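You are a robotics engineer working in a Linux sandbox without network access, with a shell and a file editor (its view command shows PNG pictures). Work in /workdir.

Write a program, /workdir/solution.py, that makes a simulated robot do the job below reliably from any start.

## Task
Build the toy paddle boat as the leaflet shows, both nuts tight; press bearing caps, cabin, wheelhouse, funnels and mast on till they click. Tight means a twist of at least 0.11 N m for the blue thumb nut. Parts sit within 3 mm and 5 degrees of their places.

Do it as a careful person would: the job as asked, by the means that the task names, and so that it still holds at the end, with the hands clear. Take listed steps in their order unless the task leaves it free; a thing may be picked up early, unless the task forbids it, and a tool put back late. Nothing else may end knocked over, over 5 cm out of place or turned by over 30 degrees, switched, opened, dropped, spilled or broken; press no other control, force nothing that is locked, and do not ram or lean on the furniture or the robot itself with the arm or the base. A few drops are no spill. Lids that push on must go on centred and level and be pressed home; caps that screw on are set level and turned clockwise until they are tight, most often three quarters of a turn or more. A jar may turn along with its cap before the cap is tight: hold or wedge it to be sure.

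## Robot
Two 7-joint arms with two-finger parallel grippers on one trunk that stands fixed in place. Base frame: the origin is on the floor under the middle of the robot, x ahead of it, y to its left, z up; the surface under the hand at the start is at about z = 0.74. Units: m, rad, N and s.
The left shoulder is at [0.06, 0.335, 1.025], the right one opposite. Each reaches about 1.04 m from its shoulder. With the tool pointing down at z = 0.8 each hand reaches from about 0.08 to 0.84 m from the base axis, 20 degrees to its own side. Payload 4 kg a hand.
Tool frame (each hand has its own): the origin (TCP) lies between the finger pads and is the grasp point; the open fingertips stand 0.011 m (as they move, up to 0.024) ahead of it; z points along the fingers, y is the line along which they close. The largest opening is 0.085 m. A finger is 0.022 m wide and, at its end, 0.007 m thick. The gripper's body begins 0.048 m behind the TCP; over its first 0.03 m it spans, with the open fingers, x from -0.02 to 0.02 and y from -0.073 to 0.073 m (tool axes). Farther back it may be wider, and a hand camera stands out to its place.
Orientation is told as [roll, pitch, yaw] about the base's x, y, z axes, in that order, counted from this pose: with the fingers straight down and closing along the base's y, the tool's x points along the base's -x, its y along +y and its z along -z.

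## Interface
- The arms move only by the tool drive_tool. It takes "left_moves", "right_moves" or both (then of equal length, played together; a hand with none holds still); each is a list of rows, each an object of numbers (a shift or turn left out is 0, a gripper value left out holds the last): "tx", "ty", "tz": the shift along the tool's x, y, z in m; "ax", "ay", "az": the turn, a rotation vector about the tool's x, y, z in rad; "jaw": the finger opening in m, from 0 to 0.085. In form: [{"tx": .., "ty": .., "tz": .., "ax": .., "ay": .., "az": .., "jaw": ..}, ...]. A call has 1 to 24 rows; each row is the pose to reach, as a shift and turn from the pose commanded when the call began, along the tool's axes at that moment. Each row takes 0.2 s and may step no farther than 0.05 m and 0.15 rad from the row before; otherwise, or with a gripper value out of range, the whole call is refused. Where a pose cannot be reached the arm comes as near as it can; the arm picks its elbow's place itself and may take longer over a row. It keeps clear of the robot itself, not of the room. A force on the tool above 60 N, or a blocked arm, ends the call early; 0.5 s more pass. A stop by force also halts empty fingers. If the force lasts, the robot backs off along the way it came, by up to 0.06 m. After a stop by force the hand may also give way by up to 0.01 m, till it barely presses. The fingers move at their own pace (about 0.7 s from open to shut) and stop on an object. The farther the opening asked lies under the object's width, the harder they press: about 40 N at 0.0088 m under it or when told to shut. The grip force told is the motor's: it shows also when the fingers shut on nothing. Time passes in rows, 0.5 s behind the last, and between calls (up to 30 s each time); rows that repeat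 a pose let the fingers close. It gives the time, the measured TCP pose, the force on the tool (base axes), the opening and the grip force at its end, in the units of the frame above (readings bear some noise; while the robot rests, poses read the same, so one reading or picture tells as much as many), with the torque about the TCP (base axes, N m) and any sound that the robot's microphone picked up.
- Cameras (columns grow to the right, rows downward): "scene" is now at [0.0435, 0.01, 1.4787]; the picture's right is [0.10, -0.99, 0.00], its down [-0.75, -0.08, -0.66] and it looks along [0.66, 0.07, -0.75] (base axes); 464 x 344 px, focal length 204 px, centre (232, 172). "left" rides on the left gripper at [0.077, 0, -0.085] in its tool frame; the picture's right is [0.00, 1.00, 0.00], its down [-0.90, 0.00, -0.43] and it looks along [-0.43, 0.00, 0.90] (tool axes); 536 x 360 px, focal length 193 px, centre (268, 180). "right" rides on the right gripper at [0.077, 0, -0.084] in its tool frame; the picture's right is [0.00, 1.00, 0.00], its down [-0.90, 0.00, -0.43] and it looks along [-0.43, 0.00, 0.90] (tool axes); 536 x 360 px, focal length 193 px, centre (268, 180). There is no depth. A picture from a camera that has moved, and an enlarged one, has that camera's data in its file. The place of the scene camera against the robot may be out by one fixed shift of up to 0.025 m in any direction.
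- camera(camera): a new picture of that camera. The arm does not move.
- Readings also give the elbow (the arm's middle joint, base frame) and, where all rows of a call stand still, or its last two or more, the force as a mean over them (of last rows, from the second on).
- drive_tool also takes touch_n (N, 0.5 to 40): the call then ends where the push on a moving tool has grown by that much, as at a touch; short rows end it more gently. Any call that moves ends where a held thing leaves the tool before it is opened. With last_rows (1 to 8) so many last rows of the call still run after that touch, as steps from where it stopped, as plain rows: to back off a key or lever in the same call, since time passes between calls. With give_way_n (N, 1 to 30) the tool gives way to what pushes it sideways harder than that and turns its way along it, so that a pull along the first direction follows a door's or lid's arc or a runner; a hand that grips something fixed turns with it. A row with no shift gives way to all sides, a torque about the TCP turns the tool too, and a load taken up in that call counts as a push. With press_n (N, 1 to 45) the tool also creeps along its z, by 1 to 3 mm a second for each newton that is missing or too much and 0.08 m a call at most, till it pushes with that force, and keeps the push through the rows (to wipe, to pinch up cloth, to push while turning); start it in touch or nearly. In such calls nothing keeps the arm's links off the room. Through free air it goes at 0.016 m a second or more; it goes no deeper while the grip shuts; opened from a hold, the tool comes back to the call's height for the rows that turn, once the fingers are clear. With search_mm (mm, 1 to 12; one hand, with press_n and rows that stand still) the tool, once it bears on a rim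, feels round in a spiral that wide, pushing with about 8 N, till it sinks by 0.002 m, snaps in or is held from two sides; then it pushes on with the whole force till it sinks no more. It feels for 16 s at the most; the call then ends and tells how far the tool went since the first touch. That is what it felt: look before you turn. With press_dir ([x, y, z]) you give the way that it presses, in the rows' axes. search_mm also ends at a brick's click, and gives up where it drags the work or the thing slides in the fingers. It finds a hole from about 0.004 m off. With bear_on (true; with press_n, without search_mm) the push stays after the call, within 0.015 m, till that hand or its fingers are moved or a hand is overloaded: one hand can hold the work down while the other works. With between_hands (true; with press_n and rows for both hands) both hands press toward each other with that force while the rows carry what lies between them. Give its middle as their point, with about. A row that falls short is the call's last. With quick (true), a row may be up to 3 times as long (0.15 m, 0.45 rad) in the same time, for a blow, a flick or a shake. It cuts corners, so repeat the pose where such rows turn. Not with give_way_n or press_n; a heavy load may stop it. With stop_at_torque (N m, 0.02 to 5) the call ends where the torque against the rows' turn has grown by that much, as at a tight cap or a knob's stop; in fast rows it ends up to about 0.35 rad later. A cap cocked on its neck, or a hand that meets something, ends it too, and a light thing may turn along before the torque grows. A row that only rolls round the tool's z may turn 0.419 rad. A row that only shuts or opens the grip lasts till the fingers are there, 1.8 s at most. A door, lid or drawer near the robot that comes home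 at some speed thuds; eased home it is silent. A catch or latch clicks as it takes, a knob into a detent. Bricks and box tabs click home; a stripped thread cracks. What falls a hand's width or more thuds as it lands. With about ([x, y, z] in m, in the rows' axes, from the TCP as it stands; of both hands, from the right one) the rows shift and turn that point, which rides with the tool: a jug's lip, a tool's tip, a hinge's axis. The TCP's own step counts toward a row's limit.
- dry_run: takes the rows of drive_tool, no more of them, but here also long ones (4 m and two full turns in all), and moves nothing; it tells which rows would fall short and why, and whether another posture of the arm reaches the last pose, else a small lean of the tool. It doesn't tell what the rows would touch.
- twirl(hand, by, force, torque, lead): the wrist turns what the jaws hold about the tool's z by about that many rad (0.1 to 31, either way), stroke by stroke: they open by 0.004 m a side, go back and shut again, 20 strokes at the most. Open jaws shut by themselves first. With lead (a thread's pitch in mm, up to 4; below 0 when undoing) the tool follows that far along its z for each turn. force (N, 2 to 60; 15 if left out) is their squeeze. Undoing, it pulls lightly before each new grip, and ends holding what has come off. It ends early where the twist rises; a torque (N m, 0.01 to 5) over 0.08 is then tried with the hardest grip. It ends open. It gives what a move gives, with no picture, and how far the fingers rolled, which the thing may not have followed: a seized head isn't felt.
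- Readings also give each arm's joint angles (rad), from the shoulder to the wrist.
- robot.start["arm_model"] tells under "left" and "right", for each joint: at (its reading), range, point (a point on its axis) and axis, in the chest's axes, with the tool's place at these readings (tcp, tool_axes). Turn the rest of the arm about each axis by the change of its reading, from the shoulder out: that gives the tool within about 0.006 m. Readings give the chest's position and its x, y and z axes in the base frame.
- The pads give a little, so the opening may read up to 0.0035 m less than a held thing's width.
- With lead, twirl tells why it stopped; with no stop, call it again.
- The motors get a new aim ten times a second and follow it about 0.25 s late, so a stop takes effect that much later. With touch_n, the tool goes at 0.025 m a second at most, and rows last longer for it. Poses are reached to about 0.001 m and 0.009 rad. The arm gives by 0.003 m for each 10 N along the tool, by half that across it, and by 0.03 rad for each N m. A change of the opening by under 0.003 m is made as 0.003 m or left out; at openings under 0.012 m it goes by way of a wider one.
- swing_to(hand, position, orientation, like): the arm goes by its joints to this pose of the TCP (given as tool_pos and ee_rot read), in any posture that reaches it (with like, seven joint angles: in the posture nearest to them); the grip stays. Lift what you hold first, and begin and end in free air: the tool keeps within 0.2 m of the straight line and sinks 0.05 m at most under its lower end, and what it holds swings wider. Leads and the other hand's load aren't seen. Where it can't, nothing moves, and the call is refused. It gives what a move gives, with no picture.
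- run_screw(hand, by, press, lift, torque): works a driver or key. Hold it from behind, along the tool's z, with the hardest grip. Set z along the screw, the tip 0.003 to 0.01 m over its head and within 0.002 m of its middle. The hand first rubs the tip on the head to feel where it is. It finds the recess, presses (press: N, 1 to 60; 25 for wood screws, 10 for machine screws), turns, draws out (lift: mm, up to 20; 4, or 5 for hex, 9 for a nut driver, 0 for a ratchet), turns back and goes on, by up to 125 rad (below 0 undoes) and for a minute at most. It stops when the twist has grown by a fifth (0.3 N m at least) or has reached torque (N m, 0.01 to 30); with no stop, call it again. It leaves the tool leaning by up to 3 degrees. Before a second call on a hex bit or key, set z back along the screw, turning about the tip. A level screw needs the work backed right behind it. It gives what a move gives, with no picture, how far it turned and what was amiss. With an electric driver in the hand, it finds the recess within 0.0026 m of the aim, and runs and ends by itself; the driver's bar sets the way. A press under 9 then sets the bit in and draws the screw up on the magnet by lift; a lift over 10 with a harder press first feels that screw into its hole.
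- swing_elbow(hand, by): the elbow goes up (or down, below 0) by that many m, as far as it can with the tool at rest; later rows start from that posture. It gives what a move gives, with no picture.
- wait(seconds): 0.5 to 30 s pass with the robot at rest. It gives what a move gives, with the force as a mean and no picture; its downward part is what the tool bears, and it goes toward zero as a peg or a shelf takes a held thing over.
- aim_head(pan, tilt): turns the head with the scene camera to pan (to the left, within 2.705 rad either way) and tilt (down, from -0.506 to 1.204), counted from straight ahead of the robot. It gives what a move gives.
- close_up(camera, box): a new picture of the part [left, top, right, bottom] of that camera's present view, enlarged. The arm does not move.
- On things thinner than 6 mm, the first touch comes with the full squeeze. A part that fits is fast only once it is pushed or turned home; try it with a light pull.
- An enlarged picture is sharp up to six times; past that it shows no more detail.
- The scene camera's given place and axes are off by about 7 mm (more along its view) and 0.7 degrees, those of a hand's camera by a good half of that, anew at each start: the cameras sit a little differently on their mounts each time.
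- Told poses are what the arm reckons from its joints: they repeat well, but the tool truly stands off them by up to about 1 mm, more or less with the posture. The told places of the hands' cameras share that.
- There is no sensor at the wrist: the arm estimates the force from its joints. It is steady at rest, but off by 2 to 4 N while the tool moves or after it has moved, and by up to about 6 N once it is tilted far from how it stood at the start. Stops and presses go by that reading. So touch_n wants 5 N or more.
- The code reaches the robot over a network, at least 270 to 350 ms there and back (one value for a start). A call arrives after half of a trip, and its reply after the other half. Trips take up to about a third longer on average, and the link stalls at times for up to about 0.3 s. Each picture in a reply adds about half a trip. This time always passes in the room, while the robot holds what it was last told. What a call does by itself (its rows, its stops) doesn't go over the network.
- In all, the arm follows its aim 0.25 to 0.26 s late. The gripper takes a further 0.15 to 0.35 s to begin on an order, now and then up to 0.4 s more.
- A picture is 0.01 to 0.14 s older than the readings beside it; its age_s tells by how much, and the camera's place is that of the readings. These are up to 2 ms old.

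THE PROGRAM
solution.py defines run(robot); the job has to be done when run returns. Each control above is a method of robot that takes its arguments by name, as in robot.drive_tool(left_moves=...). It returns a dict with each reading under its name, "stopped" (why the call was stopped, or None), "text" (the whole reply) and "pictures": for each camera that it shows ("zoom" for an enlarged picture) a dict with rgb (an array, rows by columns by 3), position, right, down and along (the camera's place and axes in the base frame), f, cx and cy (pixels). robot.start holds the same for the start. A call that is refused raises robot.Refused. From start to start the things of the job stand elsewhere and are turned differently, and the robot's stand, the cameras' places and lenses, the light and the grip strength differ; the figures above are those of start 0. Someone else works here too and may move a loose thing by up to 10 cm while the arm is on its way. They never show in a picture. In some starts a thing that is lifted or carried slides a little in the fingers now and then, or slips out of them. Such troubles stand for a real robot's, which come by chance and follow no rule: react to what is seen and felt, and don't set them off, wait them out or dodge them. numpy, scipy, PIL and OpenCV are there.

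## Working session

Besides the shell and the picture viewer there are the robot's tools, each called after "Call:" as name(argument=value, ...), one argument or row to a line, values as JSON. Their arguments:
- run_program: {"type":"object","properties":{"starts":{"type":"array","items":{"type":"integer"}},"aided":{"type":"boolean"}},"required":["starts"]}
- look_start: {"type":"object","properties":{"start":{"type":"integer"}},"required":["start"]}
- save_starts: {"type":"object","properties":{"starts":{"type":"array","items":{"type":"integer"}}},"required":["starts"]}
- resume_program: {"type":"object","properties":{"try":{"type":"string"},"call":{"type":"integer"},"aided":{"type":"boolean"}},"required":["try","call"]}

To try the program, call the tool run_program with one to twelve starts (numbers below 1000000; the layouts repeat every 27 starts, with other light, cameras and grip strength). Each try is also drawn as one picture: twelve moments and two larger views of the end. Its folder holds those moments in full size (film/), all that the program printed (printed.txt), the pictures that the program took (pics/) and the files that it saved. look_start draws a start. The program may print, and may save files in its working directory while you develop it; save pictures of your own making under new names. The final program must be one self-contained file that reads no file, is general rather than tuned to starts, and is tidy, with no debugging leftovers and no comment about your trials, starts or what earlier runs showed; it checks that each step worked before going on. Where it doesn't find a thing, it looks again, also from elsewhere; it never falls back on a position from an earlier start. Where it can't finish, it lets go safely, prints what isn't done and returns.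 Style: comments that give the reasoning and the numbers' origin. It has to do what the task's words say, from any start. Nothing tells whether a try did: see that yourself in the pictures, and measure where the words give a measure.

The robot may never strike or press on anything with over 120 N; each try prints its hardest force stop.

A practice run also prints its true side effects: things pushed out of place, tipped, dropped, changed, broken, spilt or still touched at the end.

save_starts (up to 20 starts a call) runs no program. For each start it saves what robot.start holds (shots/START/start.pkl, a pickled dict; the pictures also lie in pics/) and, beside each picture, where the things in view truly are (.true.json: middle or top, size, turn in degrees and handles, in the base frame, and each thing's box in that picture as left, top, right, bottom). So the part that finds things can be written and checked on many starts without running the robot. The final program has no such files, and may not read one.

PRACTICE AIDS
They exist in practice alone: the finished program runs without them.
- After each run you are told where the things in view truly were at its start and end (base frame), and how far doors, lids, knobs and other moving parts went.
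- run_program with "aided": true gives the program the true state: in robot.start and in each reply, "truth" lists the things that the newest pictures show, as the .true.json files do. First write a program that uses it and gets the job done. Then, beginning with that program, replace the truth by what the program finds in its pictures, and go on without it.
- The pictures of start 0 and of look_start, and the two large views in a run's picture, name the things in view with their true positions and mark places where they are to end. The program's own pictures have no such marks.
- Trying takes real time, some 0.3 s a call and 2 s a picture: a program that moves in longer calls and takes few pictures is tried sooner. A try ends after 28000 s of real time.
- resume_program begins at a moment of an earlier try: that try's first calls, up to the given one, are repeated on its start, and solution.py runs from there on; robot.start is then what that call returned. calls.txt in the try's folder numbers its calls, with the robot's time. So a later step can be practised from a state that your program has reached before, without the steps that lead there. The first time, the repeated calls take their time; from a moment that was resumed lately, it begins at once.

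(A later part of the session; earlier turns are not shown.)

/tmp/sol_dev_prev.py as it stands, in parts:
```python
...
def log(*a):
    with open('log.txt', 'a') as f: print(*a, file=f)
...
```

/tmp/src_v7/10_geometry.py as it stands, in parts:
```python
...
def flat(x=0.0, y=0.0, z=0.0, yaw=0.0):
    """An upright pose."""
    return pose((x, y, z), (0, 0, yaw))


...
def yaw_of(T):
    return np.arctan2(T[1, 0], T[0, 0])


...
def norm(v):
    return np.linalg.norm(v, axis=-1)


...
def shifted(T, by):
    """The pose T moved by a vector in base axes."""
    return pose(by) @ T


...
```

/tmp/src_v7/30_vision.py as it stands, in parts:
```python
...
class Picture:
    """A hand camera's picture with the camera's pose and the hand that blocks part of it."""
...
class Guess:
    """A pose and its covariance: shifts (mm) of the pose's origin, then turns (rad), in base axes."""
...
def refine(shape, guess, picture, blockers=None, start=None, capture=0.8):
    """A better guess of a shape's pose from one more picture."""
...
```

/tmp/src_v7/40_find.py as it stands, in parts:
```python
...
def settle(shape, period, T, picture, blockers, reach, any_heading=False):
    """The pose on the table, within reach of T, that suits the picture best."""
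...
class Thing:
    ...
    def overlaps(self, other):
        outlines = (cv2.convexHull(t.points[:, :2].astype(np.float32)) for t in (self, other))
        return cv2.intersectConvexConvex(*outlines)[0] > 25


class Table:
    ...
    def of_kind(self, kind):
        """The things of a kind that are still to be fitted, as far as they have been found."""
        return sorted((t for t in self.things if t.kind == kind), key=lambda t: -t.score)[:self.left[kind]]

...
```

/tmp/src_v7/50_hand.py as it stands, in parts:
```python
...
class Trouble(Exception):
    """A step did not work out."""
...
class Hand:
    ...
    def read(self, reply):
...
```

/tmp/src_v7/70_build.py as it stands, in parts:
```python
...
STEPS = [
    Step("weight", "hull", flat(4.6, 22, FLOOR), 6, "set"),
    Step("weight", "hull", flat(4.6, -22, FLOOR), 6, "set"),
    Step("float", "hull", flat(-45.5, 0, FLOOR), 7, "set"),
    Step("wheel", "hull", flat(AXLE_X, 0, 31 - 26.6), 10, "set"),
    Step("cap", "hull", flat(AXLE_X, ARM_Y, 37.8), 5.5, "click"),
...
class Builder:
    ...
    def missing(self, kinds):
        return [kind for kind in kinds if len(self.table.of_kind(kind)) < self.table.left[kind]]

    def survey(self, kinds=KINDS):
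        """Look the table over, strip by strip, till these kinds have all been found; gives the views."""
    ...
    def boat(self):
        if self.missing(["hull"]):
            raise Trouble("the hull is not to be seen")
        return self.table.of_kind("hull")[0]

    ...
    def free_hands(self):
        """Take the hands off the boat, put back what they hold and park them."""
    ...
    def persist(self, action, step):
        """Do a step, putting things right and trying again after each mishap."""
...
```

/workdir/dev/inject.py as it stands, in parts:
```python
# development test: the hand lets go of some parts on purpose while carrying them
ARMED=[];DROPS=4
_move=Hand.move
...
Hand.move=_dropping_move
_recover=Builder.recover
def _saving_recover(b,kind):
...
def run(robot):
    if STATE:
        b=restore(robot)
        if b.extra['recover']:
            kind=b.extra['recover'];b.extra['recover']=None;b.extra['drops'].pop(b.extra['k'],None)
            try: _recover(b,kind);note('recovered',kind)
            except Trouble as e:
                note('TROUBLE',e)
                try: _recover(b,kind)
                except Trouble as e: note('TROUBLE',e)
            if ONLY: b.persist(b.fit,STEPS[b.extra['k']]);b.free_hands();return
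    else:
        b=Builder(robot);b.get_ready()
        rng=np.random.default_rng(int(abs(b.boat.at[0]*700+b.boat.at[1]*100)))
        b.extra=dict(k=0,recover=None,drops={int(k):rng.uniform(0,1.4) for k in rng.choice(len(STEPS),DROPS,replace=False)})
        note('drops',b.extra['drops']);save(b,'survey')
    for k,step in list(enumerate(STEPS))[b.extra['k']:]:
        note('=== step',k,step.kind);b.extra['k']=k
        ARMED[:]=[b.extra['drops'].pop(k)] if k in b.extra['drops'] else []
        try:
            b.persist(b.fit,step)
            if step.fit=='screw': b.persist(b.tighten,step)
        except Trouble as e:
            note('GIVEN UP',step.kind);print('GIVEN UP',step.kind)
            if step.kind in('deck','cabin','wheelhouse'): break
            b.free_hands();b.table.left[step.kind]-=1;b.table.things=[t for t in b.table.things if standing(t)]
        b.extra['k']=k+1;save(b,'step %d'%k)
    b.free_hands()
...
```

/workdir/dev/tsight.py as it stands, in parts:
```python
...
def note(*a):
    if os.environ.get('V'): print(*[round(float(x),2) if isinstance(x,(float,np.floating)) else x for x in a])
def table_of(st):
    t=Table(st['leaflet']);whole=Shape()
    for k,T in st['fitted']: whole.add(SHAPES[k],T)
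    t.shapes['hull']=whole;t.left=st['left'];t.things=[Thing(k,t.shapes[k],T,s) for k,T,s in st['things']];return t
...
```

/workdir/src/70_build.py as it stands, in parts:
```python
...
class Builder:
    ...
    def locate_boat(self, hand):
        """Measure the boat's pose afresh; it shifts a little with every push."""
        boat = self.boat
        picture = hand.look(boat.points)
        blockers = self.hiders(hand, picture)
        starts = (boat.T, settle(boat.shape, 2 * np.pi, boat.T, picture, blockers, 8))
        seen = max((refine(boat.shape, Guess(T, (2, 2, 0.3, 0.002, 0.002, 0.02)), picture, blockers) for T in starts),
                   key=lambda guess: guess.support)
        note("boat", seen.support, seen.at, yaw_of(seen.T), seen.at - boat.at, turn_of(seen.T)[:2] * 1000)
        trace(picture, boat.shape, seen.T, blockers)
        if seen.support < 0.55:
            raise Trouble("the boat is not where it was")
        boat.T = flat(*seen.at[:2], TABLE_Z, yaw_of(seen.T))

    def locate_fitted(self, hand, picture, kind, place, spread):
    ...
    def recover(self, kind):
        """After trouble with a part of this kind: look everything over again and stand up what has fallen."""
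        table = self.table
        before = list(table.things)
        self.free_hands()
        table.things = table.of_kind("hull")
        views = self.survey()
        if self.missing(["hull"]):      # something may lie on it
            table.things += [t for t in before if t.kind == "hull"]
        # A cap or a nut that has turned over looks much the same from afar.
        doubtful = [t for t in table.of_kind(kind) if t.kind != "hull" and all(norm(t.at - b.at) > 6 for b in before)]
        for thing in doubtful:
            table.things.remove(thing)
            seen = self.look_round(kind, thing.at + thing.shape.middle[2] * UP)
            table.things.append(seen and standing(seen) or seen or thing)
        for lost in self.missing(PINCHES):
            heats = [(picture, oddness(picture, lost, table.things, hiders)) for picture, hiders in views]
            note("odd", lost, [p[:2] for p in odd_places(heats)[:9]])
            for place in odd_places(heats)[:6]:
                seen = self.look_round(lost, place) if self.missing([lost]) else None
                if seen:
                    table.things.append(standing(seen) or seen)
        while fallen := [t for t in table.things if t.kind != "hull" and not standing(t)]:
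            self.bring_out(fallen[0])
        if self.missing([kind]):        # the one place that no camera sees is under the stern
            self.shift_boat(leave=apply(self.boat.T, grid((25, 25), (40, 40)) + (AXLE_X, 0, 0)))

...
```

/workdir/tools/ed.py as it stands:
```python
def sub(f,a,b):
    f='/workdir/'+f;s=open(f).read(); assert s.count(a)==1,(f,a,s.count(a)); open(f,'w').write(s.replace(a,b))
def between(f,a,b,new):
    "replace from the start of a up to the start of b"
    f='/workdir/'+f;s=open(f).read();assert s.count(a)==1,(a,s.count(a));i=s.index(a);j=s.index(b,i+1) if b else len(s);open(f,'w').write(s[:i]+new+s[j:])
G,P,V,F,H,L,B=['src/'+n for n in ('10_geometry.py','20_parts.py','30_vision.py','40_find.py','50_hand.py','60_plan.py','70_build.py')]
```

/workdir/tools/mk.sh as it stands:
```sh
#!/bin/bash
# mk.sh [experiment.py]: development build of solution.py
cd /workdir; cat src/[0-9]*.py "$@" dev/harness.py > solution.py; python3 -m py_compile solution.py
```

View /workdir/runs/034_start0/leaf.png

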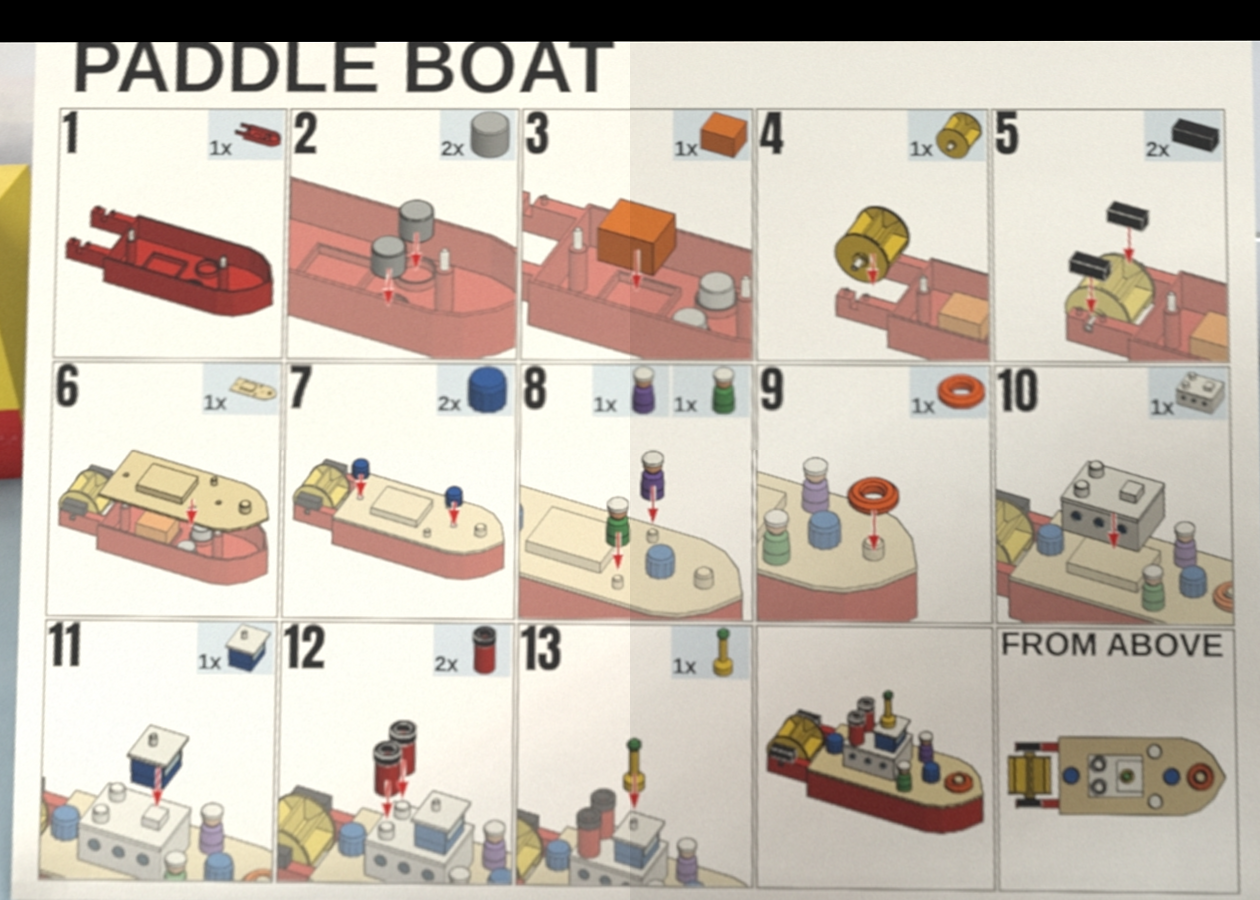

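View /workdir/view/a.png

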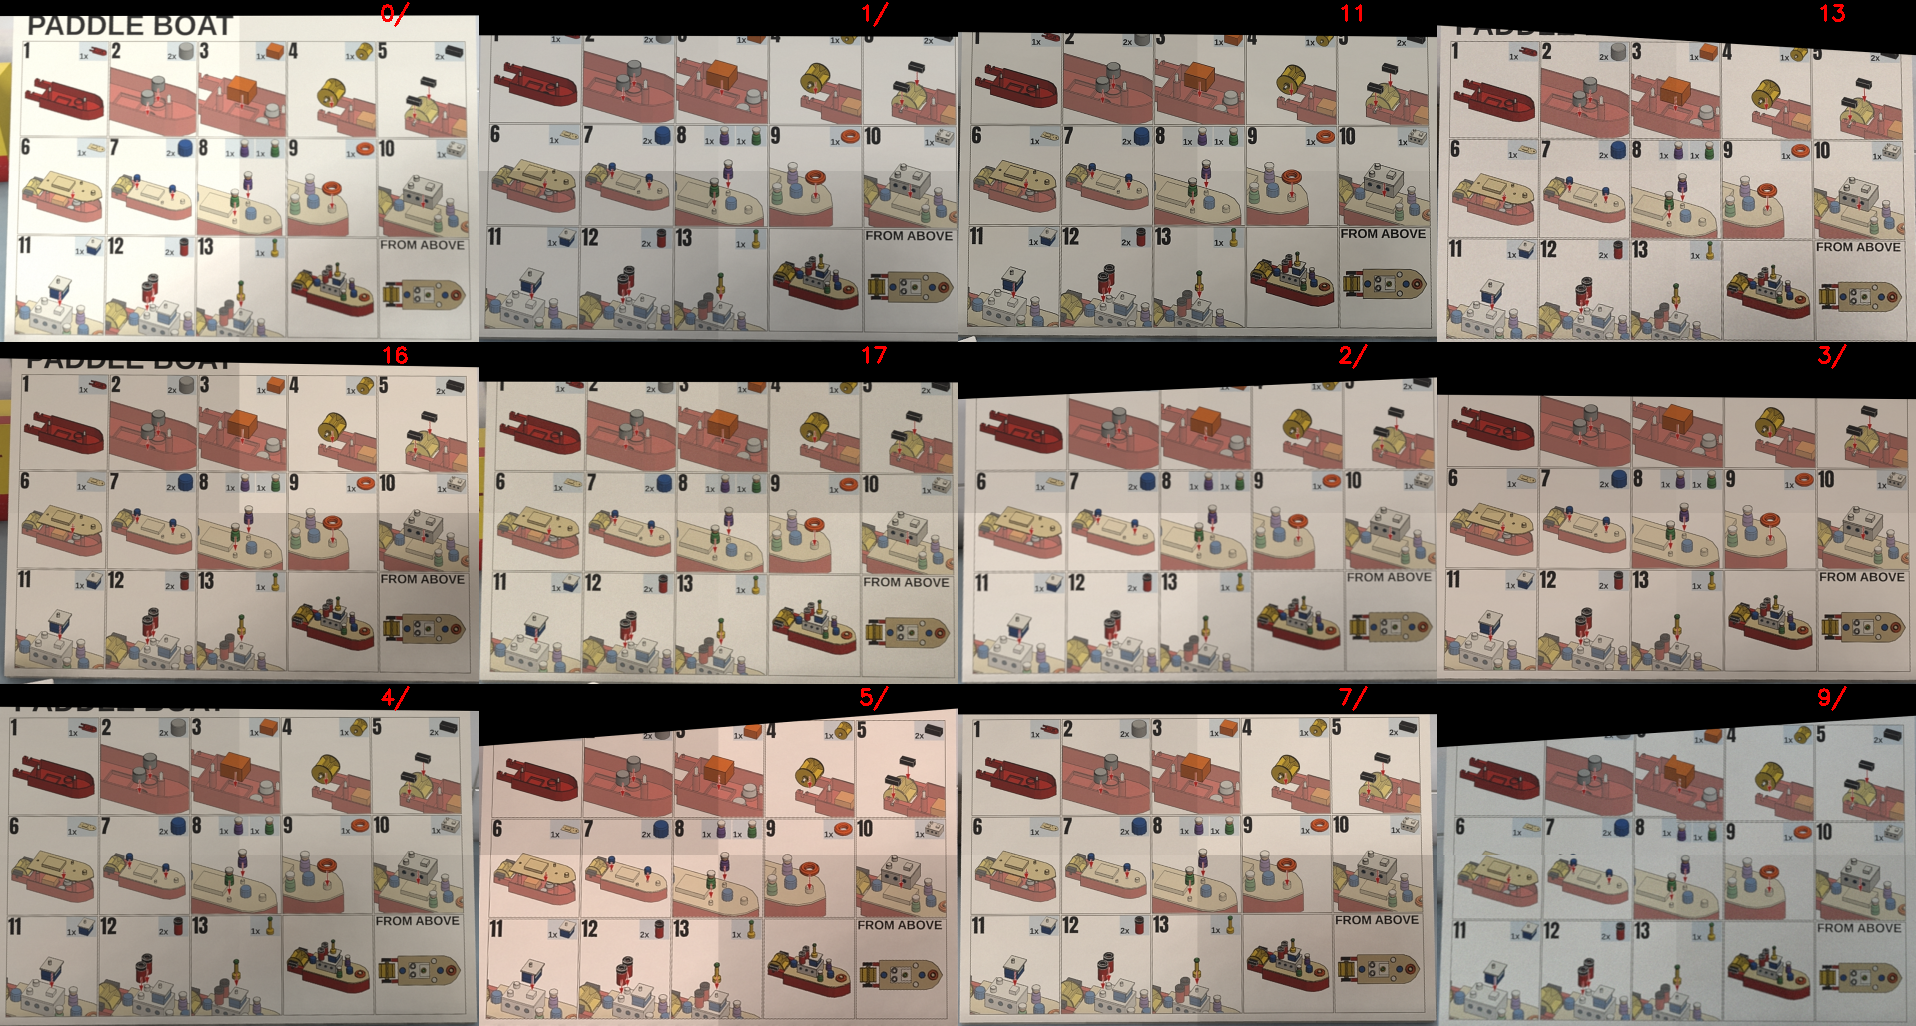

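```bash
cd /workdir; cat > /tmp/e3.py <<'EOF'
exec(open('/workdir/tools/ed.py').read())
sub(B,"""        if seen.support < 0.55:
            raise Trouble("the boat is not where it was")
""","""        if seen.support < 0.55:
            boat.score = 0.0        # it has to be looked for afresh
            raise Trouble("the boat is not where it was")
""")
sub(B,"""        before = list(table.things)
        self.free_hands()
        table.things = table.of_kind("hull")
        views = self.survey()
        if self.missing(["hull"]):      # something may lie on it
            table.things += [t for t in before if t.kind == "hull"]
""","""        before, boats = list(table.things), table.of_kind("hull")
        self.free_hands()
        table.things = [boat for boat in boats if boat.score > 0]
        views = self.survey()
        if boats and self.missing(["hull"]):        # something may lie on it
            table.things = [t for t in table.things if not t.overlaps(boats[0])] + boats
""")
s=open('/workdir/dev/inject.py').read()
s=s.replace("ARMED=[];DROPS=4","ARMED=[];DROPS=3;SHIFT=[]")
s=s.replace("_recover=Builder.recover","""_locate=Builder.locate_boat
def _wrong_locate(b,hand):
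    if SHIFT:
        d,a,y=SHIFT.pop();note('DEV SHIFT',d,a,y,'truly',b.boat.at,yaw_of(b.boat.T))
        move=lambda T: shifted(T,(d*np.cos(a),d*np.sin(a),0))@flat(yaw=y)
        b.boat.T=move(b.boat.T)
    _locate(b,hand)
Builder.locate_boat=_wrong_locate
_recover=Builder.recover""")
s=s.replace("        note('drops',b.extra['drops'])","""        b.extra['shifts']={int(k):(rng.uniform(12,90),rng.uniform(0,6.3),rng.uniform(-.3,.3)*rng.integers(2)) for k in rng.choice(len(STEPS),2,replace=False)}
        note('drops',b.extra['drops'],b.extra['shifts'])""")
s=s.replace("        try:\n            b.persist(b.fit,step)\n","        SHIFT[:]=[b.extra['shifts'].pop(k)] if k in b.extra.get('shifts',{}) else []\n        try:\n            b.persist(b.fit,step)\n")
open('/workdir/dev/inject.py','w').write(s)
EOF
python3 /tmp/e3.py; cat > /tmp/t3.py <<'EOF'
import numpy as np
EOF
tools/mk.sh dev/inject.py; sed -n '/^def run/,$p' dev/inject.py
```

```text
def run(robot):
    if STATE:
        b=restore(robot)
        if b.extra['recover']:
            kind=b.extra['recover'];b.extra['recover']=None;b.extra['drops'].pop(b.extra['k'],None)
            try: _recover(b,kind);note('recovered',kind)
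            except Trouble as e:
                note('TROUBLE',e)
                try: _recover(b,kind)
                except Trouble as e: note('TROUBLE',e)
            if ONLY: b.persist(b.fit,STEPS[b.extra['k']]);b.free_hands();return
    else:
        b=Builder(robot);b.get_ready()
        rng=np.random.default_rng(int(abs(b.boat.at[0]*700+b.boat.at[1]*100)))
        b.extra=dict(k=0,recover=None,drops={int(k):rng.uniform(0,1.4) for k in rng.choice(len(STEPS),DROPS,replace=False)})
        b.extra['shifts']={int(k):(rng.uniform(12,90),rng.uniform(0,6.3),rng.uniform(-.3,.3)*rng.integers(2)) for k in rng.choice(len(STEPS),2,replace=False)}
        note('drops',b.extra['drops'],b.extra['shifts']);save(b,'survey')
    for k,step in list(enumerate(STEPS))[b.extra['k']:]:
        note('=== step',k,step.kind);b.extra['k']=k
        ARMED[:]=[b.extra['drops'].pop(k)] if k in b.extra['drops'] else []
        SHIFT[:]=[b.extra['shifts'].pop(k)] if k in b.extra.get('shifts',{}) else []
        try:
            b.persist(b.fit,step)
            if step.fit=='screw': b.persist(b.tighten,step)
        except Trouble as e:
            note('GIVEN UP',step.kind);print('GIVEN UP',step.kind)
            if step.kind in('deck','cabin','wheelhouse'): break
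            b.free_hands();b.table.left[step.kind]-=1;b.table.things=[t for t in b.table.things if standing(t)]
        b.extra['k']=k+1;save(b,'step %d'%k)
    b.free_hands()
ONLY=True
```

```bash
cd /workdir; export OMP_NUM_THREADS=1; ls runs/*/shots.pkl | tail -30 | tr '\n' ' '; cat > /tmp/t4.py <<'EOF'
import sys
__name__='x'
exec(open('/workdir/dev/tsight.py').read())
DEF={'031_start81':'025_start81/ck_434.pkl','032_start88':'025_start88/ck_711.pkl'}
rng=np.random.default_rng(0)
run=sys.argv[1]
table=table_of(pickle.load(open('/workdir/runs/'+DEF[run],'rb')));sh=table.shapes['hull']
S=pickle.load(open(f'/workdir/runs/{run}/shots.pkl','rb'))
for l in open(f'/workdir/runs/{run}/log.txt'):
    if m:=re.search(r'picture (\d+)',l): i=int(m[1])
    if m:=re.match(r'\* boat ([\d.]+) \[(.*?)\] ([-\d.]+)',l):
        x=S[i];p=Picture(x,x['camera'],x['tool'],x['width']);T0=flat(*np.array(m[2].split(),float)[:2],740,float(m[3]));out=[]
        for d in (4,8,12,16,22,30,45,70):
          for a in (0,np.pi,np.pi/2,.7):
            T=T0@flat(d*np.cos(a),d*np.sin(a),0,rng.uniform(-.1,.1)*rng.integers(2));bl=[p.hand]
            starts=(T,settle(sh,2*np.pi,T,p,bl,8))
            seen=max((refine(sh,Guess(T,(2,2,.3,.002,.002,.02)),p,bl) for T in starts),key=lambda g:g.support)
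            out.append((round(seen.support,2),d,round(a,1),round(norm((seen.at-T0[:3,3])[:2]),1)))
        print(run,i,m[1],'worst wrong',sorted([o for o in out if o[3]>1.5])[::-1][:4],'right',len([o for o in out if o[3]<=1.5]),flush=True)
EOF
python3 /tmp/t4.py 031_start81 & python3 /tmp/t4.py 032_start88; wait; grep -h "^\* boat" runs/026*/log.txt | awk '{print $3}' | sort -n | awk '{a[NR]=$1}END{print NR,a[1],a[2],a[3],a[5],a[10],a[int(NR/2)]}'
```

```text
runs/012_start5/shots.pkl runs/012_start7/shots.pkl runs/012_start9/shots.pkl runs/013_start2/shots.pkl runs/014_start2/shots.pkl runs/015_start2/shots.pkl runs/016_start2/shots.pkl runs/017_start2/shots.pkl runs/018_start2/shots.pkl runs/020_start2/shots.pkl runs/022_start35/shots.pkl runs/023_start54/shots.pkl runs/027_start81/shots.pkl runs/028_start88/shots.pkl runs/029_start95/shots.pkl runs/030_start96/shots.pkl runs/031_start81/shots.pkl runs/032_start88/shots.pkl runs/034_start0/shots.pkl runs/034_start1/shots.pkl runs/034_start11/shots.pkl runs/034_start13/shots.pkl runs/034_start16/shots.pkl runs/034_start17/shots.pkl runs/034_start2/shots.pkl runs/034_start3/shots.pkl runs/034_start4/shots.pkl runs/034_start5/shots.pkl runs/034_start7/shots.pkl runs/034_start9/shots.pkl 031_start81 75 0.691 worst wrong [(np.float64(0.49), 22, 3.1, np.float64(3.6)), (np.float64(0.45), 22, 0, np.float64(5.6)), (np.float64(0.43), 22, 1.6, np.float64(2.4)), (np.float64(0.42), 22, 0.7, np.float64(2.1))] right 15
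032_start88 36 0.865 worst wrong [(np.float64(0.41), 22, 3.1, np.float64(19.8)), (np.float64(0.39), 22, 0, np.float64(22.6)), (np.float64(0.38), 30, 3.1, np.float64(31.0)), (np.float64(0.37), 45, 3.1, np.float64(34.4))] right 16
032_start88 37 0.87 worst wrong [(np.float64(0.44), 22, 3.1, np.float64(10.1)), (np.float64(0.44), 22, 0, np.float64(8.8)), (np.float64(0.42), 16, 0.7, np.float64(10.8)), (np.float64(0.4), 30, 3.1, np.float64(30.7))] right 15
032_start88 65 0.869 worst wrong [(np.float64(0.53), 22, 0, np.float64(9.5)), (np.float64(0.47), 22, 3.1, np.float64(10.4)), (np.float64(0.47), 16, 0.7, np.float64(5.9)), (np.float64(0.45), 45, 3.1, np.float64(58.6))] right 15
247 0.76 0.769 0.784 0.8 0.812 0.872
```

```bash
cd /workdir; sed -i 's/        if seen.support < 0.55:$/        if seen.support < 0.6:      # in the right pose 0.75 of its edges or more are found, in a wrong one half/' src/70_build.py; grep -n "in the right pose" src/70_build.py; tools/mk.sh dev/inject.py
```

```text
122:        if seen.support < 0.6:      # in the right pose 0.75 of its edges or more are found, in a wrong one half
```

Call:
run_program(
  starts=[162,163,165,166,168,169,171,173,174,175,177,180],
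  aided=true,
)

```text
start 162: the program ran to its end; ended at 3635 s after 1350 calls; force stops 0; side effects: none; picture: runs/035_start162/film.png
truly, at the start (base frame, m): red boat hull middle [0.728, 0.087, 0.767], turned -74.0 degrees; steel ballast weight middle [0.59, 0.256, 0.75], turned -108.0 degrees; steel ballast weight middle [0.573, 0.33, 0.75], turned -107.0 degrees; orange float block middle [0.675, 0.457, 0.754], turned -58.0 degrees; yellow paddle wheel middle [0.668, 0.304, 0.766], turned -80.0 degrees; cream deck middle [0.87, -0.263, 0.747], turned -92.0 degrees; green sailor middle [0.626, -0.22, 0.758], turned -110.0 degrees; purple sailor middle [0.586, -0.188, 0.758], turned -70.0 degrees; orange life ring middle [0.582, -0.018, 0.745], turned -80.0 degrees; black bearing cap middle [0.649, 0.393, 0.746], turned -65.0 degrees; black bearing cap middle [0.704, 0.387, 0.746], turned -87.0 degrees; blue thumb nut middle [0.723, -0.087, 0.749], turned -63.0 degrees; blue thumb nut middle [0.689, -0.226, 0.749], turned -72.0 degrees; white cabin middle [0.798, 0.317, 0.761], turned -76.0 degrees; blue wheelhouse middle [0.789, 0.444, 0.757], turned -106.0 degrees; red funnel middle [0.767, -0.162, 0.759], turned -72.0 degrees
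truly, at the end (base frame, m): red boat hull middle [0.625, 0.052, 0.767], turned -78.0 degrees; yellow paddle wheel middle [0.602, 0.163, 0.771], turned -78.0 degrees; cream deck middle [0.63, 0.024, 0.785], turned -78.0 degrees; green sailor middle [0.604, 0.003, 0.8], turned -23.0 degrees; purple sailor middle [0.664, 0.016, 0.8], turned -104.0 degrees; orange life ring middle [0.646, -0.047, 0.787], turned -39.0 degrees; black bearing cap middle [0.567, 0.156, 0.784], turned -78.0 degrees; black bearing cap middle [0.636, 0.17, 0.784], turned -78.0 degrees; blue thumb nut middle [0.612, 0.112, 0.791], turned -12.0 degrees; blue thumb nut middle [0.638, -0.011, 0.791], turned -17.0 degrees; white cabin middle [0.624, 0.057, 0.804], turned -78.0 degrees; blue wheelhouse middle [0.627, 0.039, 0.834], turned -78.0 degrees; red funnel middle [0.633, 0.08, 0.835], turned -16.0 degrees; red funnel middle [0.605, 0.075, 0.835], turned -46.0 degrees; yellow mast middle [0.626, 0.043, 0.867], turned -99.0 degrees
Trouble with the weight: the boat is not where it was.
Trouble with the weight: let go on purpose.
Trouble with the weight: no hand can get the weight out and upright.
Trouble with the weight: no hand can get the weight out and upright.
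Trouble with the weight: no hand can get the weight out and upright.
Trouble with the weight: no hand can get the weight out and upright.
Trouble with the weight: no hand can get the weight out and upright.
Trouble with the weight: no hand can get the weight out and upright.
GIVEN UP weight
Trouble with the float: the float doesn't go into its place.
Trouble with the float: the float doesn't go into its place.
Trouble with the float: the float doesn't go into its place.
Trouble with the float: the float doesn't go into its place.
Trouble with the deck: let go on purpose.
Trouble with the mast: let go on purpose.
Trouble with the mast: the fingers did not close on the mast.

start 163: the simulator could not run this start; take another

start 165: the program ran to its end; ended at 1961 s after 735 calls; force stops 0; side effects: none; picture: runs/035_start165/film.png
truly, at the start (base frame, m): red boat hull middle [0.699, 0.085, 0.767], turned -79.0 degrees; steel ballast weight middle [0.558, 0.145, 0.75], turned -74.0 degrees; steel ballast weight middle [0.596, 0.228, 0.75], turned -88.0 degrees; orange float block middle [0.576, 0.415, 0.754], turned -109.0 degrees; yellow paddle wheel middle [0.717, 0.287, 0.766], turned -86.0 degrees; cream deck middle [0.821, -0.189, 0.747], turned -96.0 degrees; green sailor middle [0.719, -0.24, 0.758], turned -126.0 degrees; purple sailor middle [0.636, -0.183, 0.758], turned -89.0 degrees; orange life ring middle [0.591, -0.101, 0.745], turned -124.0 degrees; black bearing cap middle [0.688, 0.422, 0.746], turned -90.0 degrees; blue thumb nut middle [0.714, -0.148, 0.749], turned -92.0 degrees; blue thumb nut middle [0.673, -0.145, 0.749], turned -93.0 degrees; white cabin middle [0.812, 0.315, 0.761], turned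 -108.0 degrees; blue wheelhouse middle [0.751, 0.448, 0.757], turned -97.0 degrees; red funnel middle [0.655, -0.223, 0.759], turned -88.0 degrees; red funnel middle [0.764, -0.343, 0.759], turned -53.0 degrees
truly, at the end (base frame, m): red boat hull middle [0.663, 0.07, 0.767], turned -105.0 degrees; yellow paddle wheel middle [0.692, 0.18, 0.771], turned 75.0 degrees; cream deck middle [0.657, 0.043, 0.785], turned -105.0 degrees; green sailor middle [0.623, 0.036, 0.8], turned -66.0 degrees; purple sailor middle [0.683, 0.021, 0.8], turned -14.0 degrees; orange life ring middle [0.638, -0.026, 0.787], turned 60.0 degrees; black bearing cap middle [0.727, 0.17, 0.784], turned -105.0 degrees; black bearing cap middle [0.66, 0.189, 0.784], turned -105.0 degrees; blue thumb nut middle [0.647, 0.008, 0.791], turned -74.0 degrees; blue thumb nut middle [0.68, 0.129, 0.791], turned -74.0 degrees; white cabin middle [0.666, 0.076, 0.804], turned -105.0 degrees; blue wheelhouse middle [0.661, 0.058, 0.834], turned -105.0 degrees; red funnel middle [0.658, 0.1, 0.835], turned -73.0 degrees; red funnel middle [0.685, 0.092, 0.835], turned 7.0 degrees; yellow mast middle [0.662, 0.062, 0.867], turned -28.0 degrees
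Trouble with the ring: let go on purpose.
Trouble with the ring: the boat is not where it was.
Trouble with the cabin: let go on purpose.
Trouble with the cabin: the cabin is not where it lay.
Trouble with the cabin: the boat is not where it was.

start 166: the simulator could not run this start; take another

start 168: the program ran to its end; ended at 2061 s after 845 calls; force stops 0; side effects: none; picture: runs/035_start168/film.png
truly, at the start (base frame, m): red boat hull middle [0.691, 0.062, 0.767], turned -93.0 degrees; steel ballast weight middle [0.598, 0.279, 0.75], turned -86.0 degrees; steel ballast weight middle [0.559, 0.213, 0.75], turned -123.0 degrees; orange float block middle [0.641, 0.453, 0.754], turned -45.0 degrees; yellow paddle wheel middle [0.724, 0.255, 0.766], turned -78.0 degrees; cream deck middle [0.823, -0.193, 0.747], turned -98.0 degrees; green sailor middle [0.555, -0.193, 0.758], turned -88.0 degrees; purple sailor middle [0.605, -0.182, 0.758], turned -76.0 degrees; orange life ring middle [0.66, -0.139, 0.745], turned -91.0 degrees; black bearing cap middle [0.578, 0.38, 0.746], turned -120.0 degrees; black bearing cap middle [0.644, 0.378, 0.746], turned -98.0 degrees; blue thumb nut middle [0.799, -0.039, 0.749], turned -90.0 degrees; blue thumb nut middle [0.715, -0.189, 0.749], turned -106.0 degrees; white cabin middle [0.85, 0.257, 0.761], turned -49.0 degrees; blue wheelhouse middle [0.911, 0.348, 0.757], turned -125.0 degrees; red funnel middle [0.659, -0.271, 0.759], turned -83.0 degrees
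truly, at the end (base frame, m): red boat hull middle [0.625, -0.041, 0.767], turned -94.0 degrees; yellow paddle wheel middle [0.634, 0.073, 0.771], turned -94.0 degrees; cream deck middle [0.623, -0.068, 0.785], turned -94.0 degrees; green sailor middle [0.591, -0.082, 0.8], turned -17.0 degrees; purple sailor middle [0.653, -0.086, 0.8], turned -43.0 degrees; orange life ring middle [0.618, -0.14, 0.787], turned -80.0 degrees; black bearing cap middle [0.599, 0.076, 0.784], turned -94.0 degrees; black bearing cap middle [0.669, 0.071, 0.784], turned -94.0 degrees; blue thumb nut middle [0.63, 0.021, 0.791], turned -62.0 degrees; blue thumb nut middle [0.621, -0.104, 0.791], turned -62.0 degrees; white cabin middle [0.626, -0.035, 0.804], turned -94.0 degrees; blue wheelhouse middle [0.624, -0.053, 0.834], turned -94.0 degrees; red funnel middle [0.641, -0.015, 0.835], turned -14.0 degrees; red funnel middle [0.613, -0.013, 0.835], turned -93.0 degrees; yellow mast middle [0.625, -0.049, 0.867], turned -18.0 degrees
Trouble with the deck: the right hand was stopped: stopped in row 3 (right hand): the held thing left the tool; the commanded pose is now the measured one.
Trouble with the deck: the right hand was stopped: stopped in row 4 (right hand): the held thing left the tool; the commanded pose is now the measured one.
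Trouble with the nut: the boat is not where it was.
Trouble with the purple sailor: the boat is not where it was.
Trouble with the purple sailor: let go on purpose.
Trouble with the funnel: let go on purpose.
Trouble with the funnel: the funnel is not to be seen.

start 169: the program ran to its end; ended at 2504 s after 901 calls; force stops 0; side effects: none; picture: runs/035_start169/film.png
truly, at the start (base frame, m): red boat hull middle [0.744, 0.06, 0.767], turned -82.0 degrees; steel ballast weight middle [0.561, 0.22, 0.75], turned -59.0 degrees; steel ballast weight middle [0.567, 0.315, 0.75], turned -57.0 degrees; orange float block middle [0.615, 0.441, 0.754], turned -109.0 degrees; yellow paddle wheel middle [0.683, 0.258, 0.766], turned -76.0 degrees; cream deck middle [0.819, -0.26, 0.747], turned -87.0 degrees; green sailor middle [0.697, -0.197, 0.758], turned -87.0 degrees; purple sailor middle [0.61, -0.179, 0.758], turned -100.0 degrees; orange life ring middle [0.637, -0.078, 0.745], turned -103.0 degrees; black bearing cap middle [0.722, 0.434, 0.746], turned -84.0 degrees; black bearing cap middle [0.644, 0.336, 0.746], turned -88.0 degrees; blue thumb nut middle [0.605, -0.007, 0.749], turned -57.0 degrees; blue thumb nut middle [0.585, -0.082, 0.749], turned -87.0 degrees; white cabin middle [0.794, 0.3, 0.761], turned -72.0 degrees; blue wheelhouse middle [0.848, 0.399, 0.757], turned -74.0 degrees; red funnel middle [0.694, -0.248, 0.759], turned -97.0 degrees
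truly, at the end (base frame, m): red boat hull middle [0.676, 0.026, 0.767], turned -65.0 degrees; yellow paddle wheel middle [0.628, 0.129, 0.771], turned -66.0 degrees; cream deck middle [0.687, 0.0, 0.785], turned -66.0 degrees; green sailor middle [0.666, -0.027, 0.8], turned -93.0 degrees; purple sailor middle [0.722, -0.002, 0.8], turned -121.0 degrees; orange life ring middle [0.717, -0.066, 0.787], turned -64.0 degrees; black bearing cap middle [0.596, 0.115, 0.784], turned -65.0 degrees; black bearing cap middle [0.66, 0.144, 0.784], turned -65.0 degrees; blue thumb nut middle [0.65, 0.082, 0.791], turned 138.0 degrees; blue thumb nut middle [0.703, -0.032, 0.791], turned -122.0 degrees; white cabin middle [0.674, 0.03, 0.804], turned -66.0 degrees; blue wheelhouse middle [0.681, 0.014, 0.834], turned -66.0 degrees; red funnel middle [0.652, 0.044, 0.835], turned -150.0 degrees; red funnel middle [0.678, 0.055, 0.835], turned -52.0 degrees; yellow mast middle [0.679, 0.018, 0.867], turned -110.0 degrees
Trouble with the float: the boat is not where it was.
Trouble with the deck: let go on purpose.
Trouble with the deck: the right hand was stopped: stopped in row 5 (right hand): the held thing left the tool; the commanded pose is now the measured one.
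Trouble with the nut: let go on purpose.
Trouble with the cabin: the boat is not where it was.

start 171: the simulator could not run this start; take another

start 173: the program ran to its end; ended at 2382 s after 867 calls; force stops 0; side effects: none; picture: runs/035_start173/film.png
truly, at the start (base frame, m): red boat hull middle [0.698, 0.057, 0.767], turned -116.0 degrees; steel ballast weight middle [0.607, 0.241, 0.75], turned -86.0 degrees; steel ballast weight middle [0.626, 0.353, 0.75], turned -90.0 degrees; orange float block middle [0.707, 0.461, 0.754], turned -67.0 degrees; yellow paddle wheel middle [0.736, 0.296, 0.766], turned -98.0 degrees; cream deck middle [0.809, -0.242, 0.747], turned -92.0 degrees; green sailor middle [0.59, -0.207, 0.758], turned -106.0 degrees; purple sailor middle [0.711, -0.258, 0.758], turned -83.0 degrees; orange life ring middle [0.593, -0.162, 0.745], turned -90.0 degrees; black bearing cap middle [0.584, 0.363, 0.746], turned -55.0 degrees; black bearing cap middle [0.855, 0.401, 0.746], turned -116.0 degrees; blue thumb nut middle [0.701, -0.142, 0.749], turned -108.0 degrees; blue thumb nut middle [0.711, -0.219, 0.749], turned -100.0 degrees; white cabin middle [0.856, 0.241, 0.761], turned -59.0 degrees; blue wheelhouse middle [0.872, 0.349, 0.757], turned -97.0 degrees; red funnel middle [0.658, -0.174, 0.759], turned -119.0 degrees
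truly, at the end (base frame, m): red boat hull middle [0.66, 0.056, 0.767], turned -117.0 degrees; yellow paddle wheel middle [0.71, 0.158, 0.771], turned -117.0 degrees; cream deck middle [0.647, 0.031, 0.785], turned -117.0 degrees; green sailor middle [0.613, 0.032, 0.8], turned -103.0 degrees; purple sailor middle [0.668, 0.004, 0.8], turned 10.0 degrees; orange life ring middle [0.614, -0.033, 0.787], turned -71.0 degrees; black bearing cap middle [0.742, 0.142, 0.784], turned -117.0 degrees; black bearing cap middle [0.68, 0.174, 0.784], turned 63.0 degrees; blue thumb nut middle [0.631, -0.001, 0.791], turned -88.0 degrees; blue thumb nut middle [0.687, 0.111, 0.791], turned 36.0 degrees; white cabin middle [0.662, 0.061, 0.804], turned -117.0 degrees; blue wheelhouse middle [0.654, 0.045, 0.834], turned -117.0 degrees; red funnel middle [0.684, 0.074, 0.835], turned -100.0 degrees; red funnel middle [0.659, 0.086, 0.835], turned -68.0 degrees; yellow mast middle [0.656, 0.049, 0.867], turned -6.0 degrees
Trouble with the weight: the boat is not where it was.
Trouble with the cap: let go on purpose.
Trouble with the cap: let go on purpose.
Trouble with the deck: let go on purpose.
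Trouble with the cabin: the boat is not where it was.

start 174: the program ran to its end; ended at 3042 s after 1100 calls; force stops 0; side effects: none; picture: runs/035_start174/film.png
truly, at the start (base frame, m): red boat hull middle [0.696, 0.054, 0.767], turned -79.0 degrees; steel ballast weight middle [0.608, 0.239, 0.75], turned -98.0 degrees; steel ballast weight middle [0.575, 0.339, 0.75], turned -96.0 degrees; orange float block middle [0.573, 0.445, 0.754], turned -71.0 degrees; yellow paddle wheel middle [0.686, 0.314, 0.766], turned -95.0 degrees; cream deck middle [0.874, -0.233, 0.747], turned -64.0 degrees; green sailor middle [0.705, -0.128, 0.758], turned -117.0 degrees; purple sailor middle [0.713, -0.203, 0.758], turned -91.0 degrees; orange life ring middle [0.57, -0.131, 0.745], turned -89.0 degrees; black bearing cap middle [0.754, 0.338, 0.746], turned -82.0 degrees; black bearing cap middle [0.763, 0.401, 0.746], turned -82.0 degrees; blue thumb nut middle [0.818, -0.075, 0.749], turned -84.0 degrees; blue thumb nut middle [0.655, -0.116, 0.749], turned -61.0 degrees; white cabin middle [0.82, 0.217, 0.761], turned -76.0 degrees; blue wheelhouse middle [0.801, 0.305, 0.757], turned -79.0 degrees; red funnel middle [0.73, -0.259, 0.759], turned -92.0 degrees
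truly, at the end (base frame, m): red boat hull middle [0.63, 0.064, 0.767], turned -79.0 degrees; yellow paddle wheel middle [0.608, 0.176, 0.771], turned 101.0 degrees; cream deck middle [0.635, 0.037, 0.785], turned -79.0 degrees; green sailor middle [0.608, 0.016, 0.8], turned -23.0 degrees; purple sailor middle [0.669, 0.028, 0.8], turned -21.0 degrees; orange life ring middle [0.65, -0.034, 0.787], turned -48.0 degrees; black bearing cap middle [0.574, 0.169, 0.784], turned -79.0 degrees; black bearing cap middle [0.642, 0.183, 0.784], turned -79.0 degrees; blue thumb nut middle [0.618, 0.125, 0.791], turned -17.0 degrees; blue thumb nut middle [0.642, 0.001, 0.791], turned 104.0 degrees; white cabin middle [0.629, 0.07, 0.804], turned -79.0 degrees; blue wheelhouse middle [0.633, 0.052, 0.834], turned -79.0 degrees; red funnel middle [0.611, 0.088, 0.835], turned -96.0 degrees; red funnel middle [0.639, 0.093, 0.835], turned -130.0 degrees; yellow mast middle [0.632, 0.056, 0.867], turned 8.0 degrees
Trouble with the weight: the boat is not where it was.
Trouble with the weight: let go on purpose.
Trouble with the deck: let go on purpose.
Trouble with the deck: the nut is not where it lay.
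Trouble with the deck: the deck can't be taken.
Trouble with the nut: the boat is not where it was.
Trouble with the nut: let go on purpose.
Trouble with the nut: the right hand was stopped: stopped in row 12 (right hand): the held thing left the tool; the commanded pose is now the measured one.

start 175: the program ran to its end; ended at 44 s after 32 calls; force stops 0; side effects: none; picture: runs/035_start175/film.png
truly, at the start (base frame, m): red boat hull middle [0.719, 0.082, 0.767], turned -97.0 degrees; steel ballast weight middle [0.568, 0.181, 0.75], turned -106.0 degrees; steel ballast weight middle [0.614, 0.284, 0.75], turned -122.0 degrees; orange float block middle [0.655, 0.46, 0.754], turned -100.0 degrees; yellow paddle wheel middle [0.727, 0.282, 0.766], turned -94.0 degrees; cream deck middle [0.811, -0.238, 0.747], turned -84.0 degrees; green sailor middle [0.589, -0.215, 0.758], turned -92.0 degrees; purple sailor middle [0.584, -0.26, 0.758], turned -109.0 degrees; orange life ring middle [0.564, -0.137, 0.745], turned -83.0 degrees; black bearing cap middle [0.672, 0.387, 0.746], turned -89.0 degrees; black bearing cap middle [0.606, 0.343, 0.746], turned -57.0 degrees; blue thumb nut middle [0.71, -0.124, 0.749], turned -99.0 degrees; blue thumb nut middle [0.651, -0.211, 0.749], turned -85.0 degrees; white cabin middle [0.826, 0.329, 0.761], turned -91.0 degrees; red funnel middle [0.721, -0.257, 0.759], turned -57.0 degrees; red funnel middle [0.673, -0.27, 0.759], turned -127.0 degrees
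truly, at the end (base frame, m): red boat hull middle [0.719, 0.082, 0.767], turned -97.0 degrees; steel ballast weight middle [0.568, 0.181, 0.75], turned -106.0 degrees; steel ballast weight middle [0.614, 0.284, 0.75], turned -122.0 degrees; orange float block middle [0.655, 0.46, 0.754], turned -100.0 degrees; yellow paddle wheel middle [0.727, 0.282, 0.766], turned -94.0 degrees; cream deck middle [0.811, -0.238, 0.747], turned -84.0 degrees; green sailor middle [0.589, -0.215, 0.758], turned -92.0 degrees; purple sailor middle [0.584, -0.26, 0.758], turned -109.0 degrees; orange life ring middle [0.564, -0.137, 0.745], turned -83.0 degrees; black bearing cap middle [0.672, 0.387, 0.746], turned -89.0 degrees; black bearing cap middle [0.606, 0.343, 0.746], turned -57.0 degrees; blue thumb nut middle [0.71, -0.124, 0.749], turned -99.0 degrees; blue thumb nut middle [0.651, -0.211, 0.749], turned -85.0 degrees; white cabin middle [0.826, 0.329, 0.761], turned -91.0 degrees; blue wheelhouse middle [0.795, 0.442, 0.757], turned -120.0 degrees; red funnel middle [0.721, -0.257, 0.759], turned -57.0 degrees
raceback (most recent call last):
  File "solution.py", line 2140, in run
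    try: _run(spy)
         ~~~~^^^^^
  File "solution.py", line 2086, in run
    b=Builder(robot);b.get_ready()
                     ~~~~~~~~~~~^^
  File "solution.py", line 1465, in get_ready
    raise Trouble(f"the {hand.side} camera doesn't show its fingers")
<run_path>.Trouble: the right camera doesn't show its fingers

start 177: the program did not end by itself; ended at 1768 s after 878 calls; force stops 0; side effects: boat nut1 on the floor; picture: runs/035_start177/film.png
truly, at the start (base frame, m): red boat hull middle [0.701, 0.086, 0.767], turned -95.0 degrees; steel ballast weight middle [0.568, 0.271, 0.75], turned -106.0 degrees; steel ballast weight middle [0.591, 0.323, 0.75], turned -124.0 degrees; orange float block middle [0.615, 0.392, 0.754], turned -46.0 degrees; yellow paddle wheel middle [0.673, 0.28, 0.766], turned -83.0 degrees; cream deck middle [0.792, -0.184, 0.747], turned -92.0 degrees; green sailor middle [0.666, -0.146, 0.758], turned -79.0 degrees; purple sailor middle [0.64, -0.243, 0.758], turned -55.0 degrees; orange life ring middle [0.597, -0.053, 0.745], turned -106.0 degrees; black bearing cap middle [0.756, 0.271, 0.746], turned -57.0 degrees; blue thumb nut middle [0.654, -0.092, 0.749], turned -64.0 degrees; blue thumb nut middle [0.568, -0.181, 0.749], turned -65.0 degrees; white cabin middle [0.82, 0.314, 0.761], turned -80.0 degrees; blue wheelhouse middle [0.748, 0.463, 0.757], turned -114.0 degrees; red funnel middle [0.652, -0.294, 0.759], turned -121.0 degrees; red funnel middle [0.693, -0.239, 0.759], turned -72.0 degrees
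truly, at the end (base frame, m): red boat hull middle [0.677, 0.095, 0.767], turned -123.0 degrees; yellow paddle wheel middle [0.739, 0.192, 0.771], turned 57.0 degrees; cream deck middle [0.663, 0.072, 0.785], turned -123.0 degrees; green sailor middle [0.662, -0.146, 0.758], turned -85.0 degrees; purple sailor middle [0.64, -0.243, 0.758], turned -55.0 degrees; orange life ring middle [0.597, -0.053, 0.745], turned -106.0 degrees; black bearing cap middle [0.769, 0.172, 0.784], turned -123.0 degrees; black bearing cap middle [0.71, 0.21, 0.784], turned -123.0 degrees; blue thumb nut middle [0.643, 0.041, 0.791], turned -61.0 degrees; white cabin middle [0.82, 0.314, 0.761], turned -80.0 degrees; blue wheelhouse middle [0.748, 0.463, 0.757], turned -114.0 degrees; red funnel middle [0.652, -0.294, 0.759], turned -121.0 degrees; red funnel middle [0.693, -0.239, 0.759], turned -72.0 degrees; yellow mast middle [0.665, -0.344, 0.763], turned -67.0 degrees
Trouble with the float: the boat is not where it was.
Trouble with the cap: the boat is not where it was.
Trouble with the deck: let go on purpose.
Trouble with the nut: let go on purpose.
Trouble with the nut: the nut is not to be seen.
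Trouble with the nut: the nut is not to be seen.
Trouble with the nut: the nut is not to be seen.
Trouble with the nut: the nut is not to be seen.
Trouble with the nut: the nut is not to be seen.

start 180: the program ran to its end; ended at 2126 s after 826 calls; force stops 0; side effects: none; picture: runs/035_start180/film.png
truly, at the start (base frame, m): red boat hull middle [0.712, 0.086, 0.767], turned -61.0 degrees; steel ballast weight middle [0.645, 0.339, 0.75], turned -81.0 degrees; steel ballast weight middle [0.59, 0.308, 0.75], turned -87.0 degrees; orange float block middle [0.592, 0.448, 0.754], turned -72.0 degrees; yellow paddle wheel middle [0.723, 0.279, 0.766], turned -97.0 degrees; cream deck middle [0.832, -0.242, 0.747], turned -85.0 degrees; green sailor middle [0.735, -0.187, 0.758], turned -121.0 degrees; purple sailor middle [0.578, -0.193, 0.758], turned -107.0 degrees; orange life ring middle [0.567, -0.024, 0.745], turned -57.0 degrees; blue thumb nut middle [0.695, -0.112, 0.749], turned -114.0 degrees; blue thumb nut middle [0.657, -0.2, 0.749], turned -87.0 degrees; white cabin middle [0.833, 0.308, 0.761], turned -82.0 degrees; blue wheelhouse middle [0.918, 0.375, 0.757], turned -94.0 degrees; red funnel middle [0.742, -0.288, 0.759], turned -86.0 degrees; red funnel middle [0.746, -0.351, 0.759], turned -105.0 degrees
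truly, at the end (base frame, m): red boat hull middle [0.635, 0.047, 0.767], turned -71.0 degrees; yellow paddle wheel middle [0.597, 0.154, 0.771], turned 109.0 degrees; cream deck middle [0.644, 0.021, 0.785], turned -71.0 degrees; green sailor middle [0.621, -0.004, 0.8], turned -88.0 degrees; purple sailor middle [0.679, 0.016, 0.8], turned -132.0 degrees; orange life ring middle [0.668, -0.048, 0.787], turned -130.0 degrees; black bearing cap middle [0.565, 0.143, 0.784], turned -71.0 degrees; black bearing cap middle [0.631, 0.166, 0.784], turned -71.0 degrees; blue thumb nut middle [0.656, -0.014, 0.791], turned 144.0 degrees; blue thumb nut middle [0.615, 0.105, 0.791], turned 108.0 degrees; white cabin middle [0.633, 0.052, 0.804], turned -71.0 degrees; blue wheelhouse middle [0.639, 0.035, 0.834], turned -71.0 degrees; red funnel middle [0.613, 0.068, 0.835], turned -67.0 degrees; red funnel middle [0.64, 0.077, 0.835], turned -25.0 degrees; yellow mast middle [0.638, 0.039, 0.867], turned 14.0 degrees
Trouble with the nut: let go on purpose.
Trouble with the nut: let go on purpose.
Trouble with the purple sailor: the boat is not where it was.
Trouble with the ring: let go on purpose.
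Trouble with the ring: the boat is not where it was.
```

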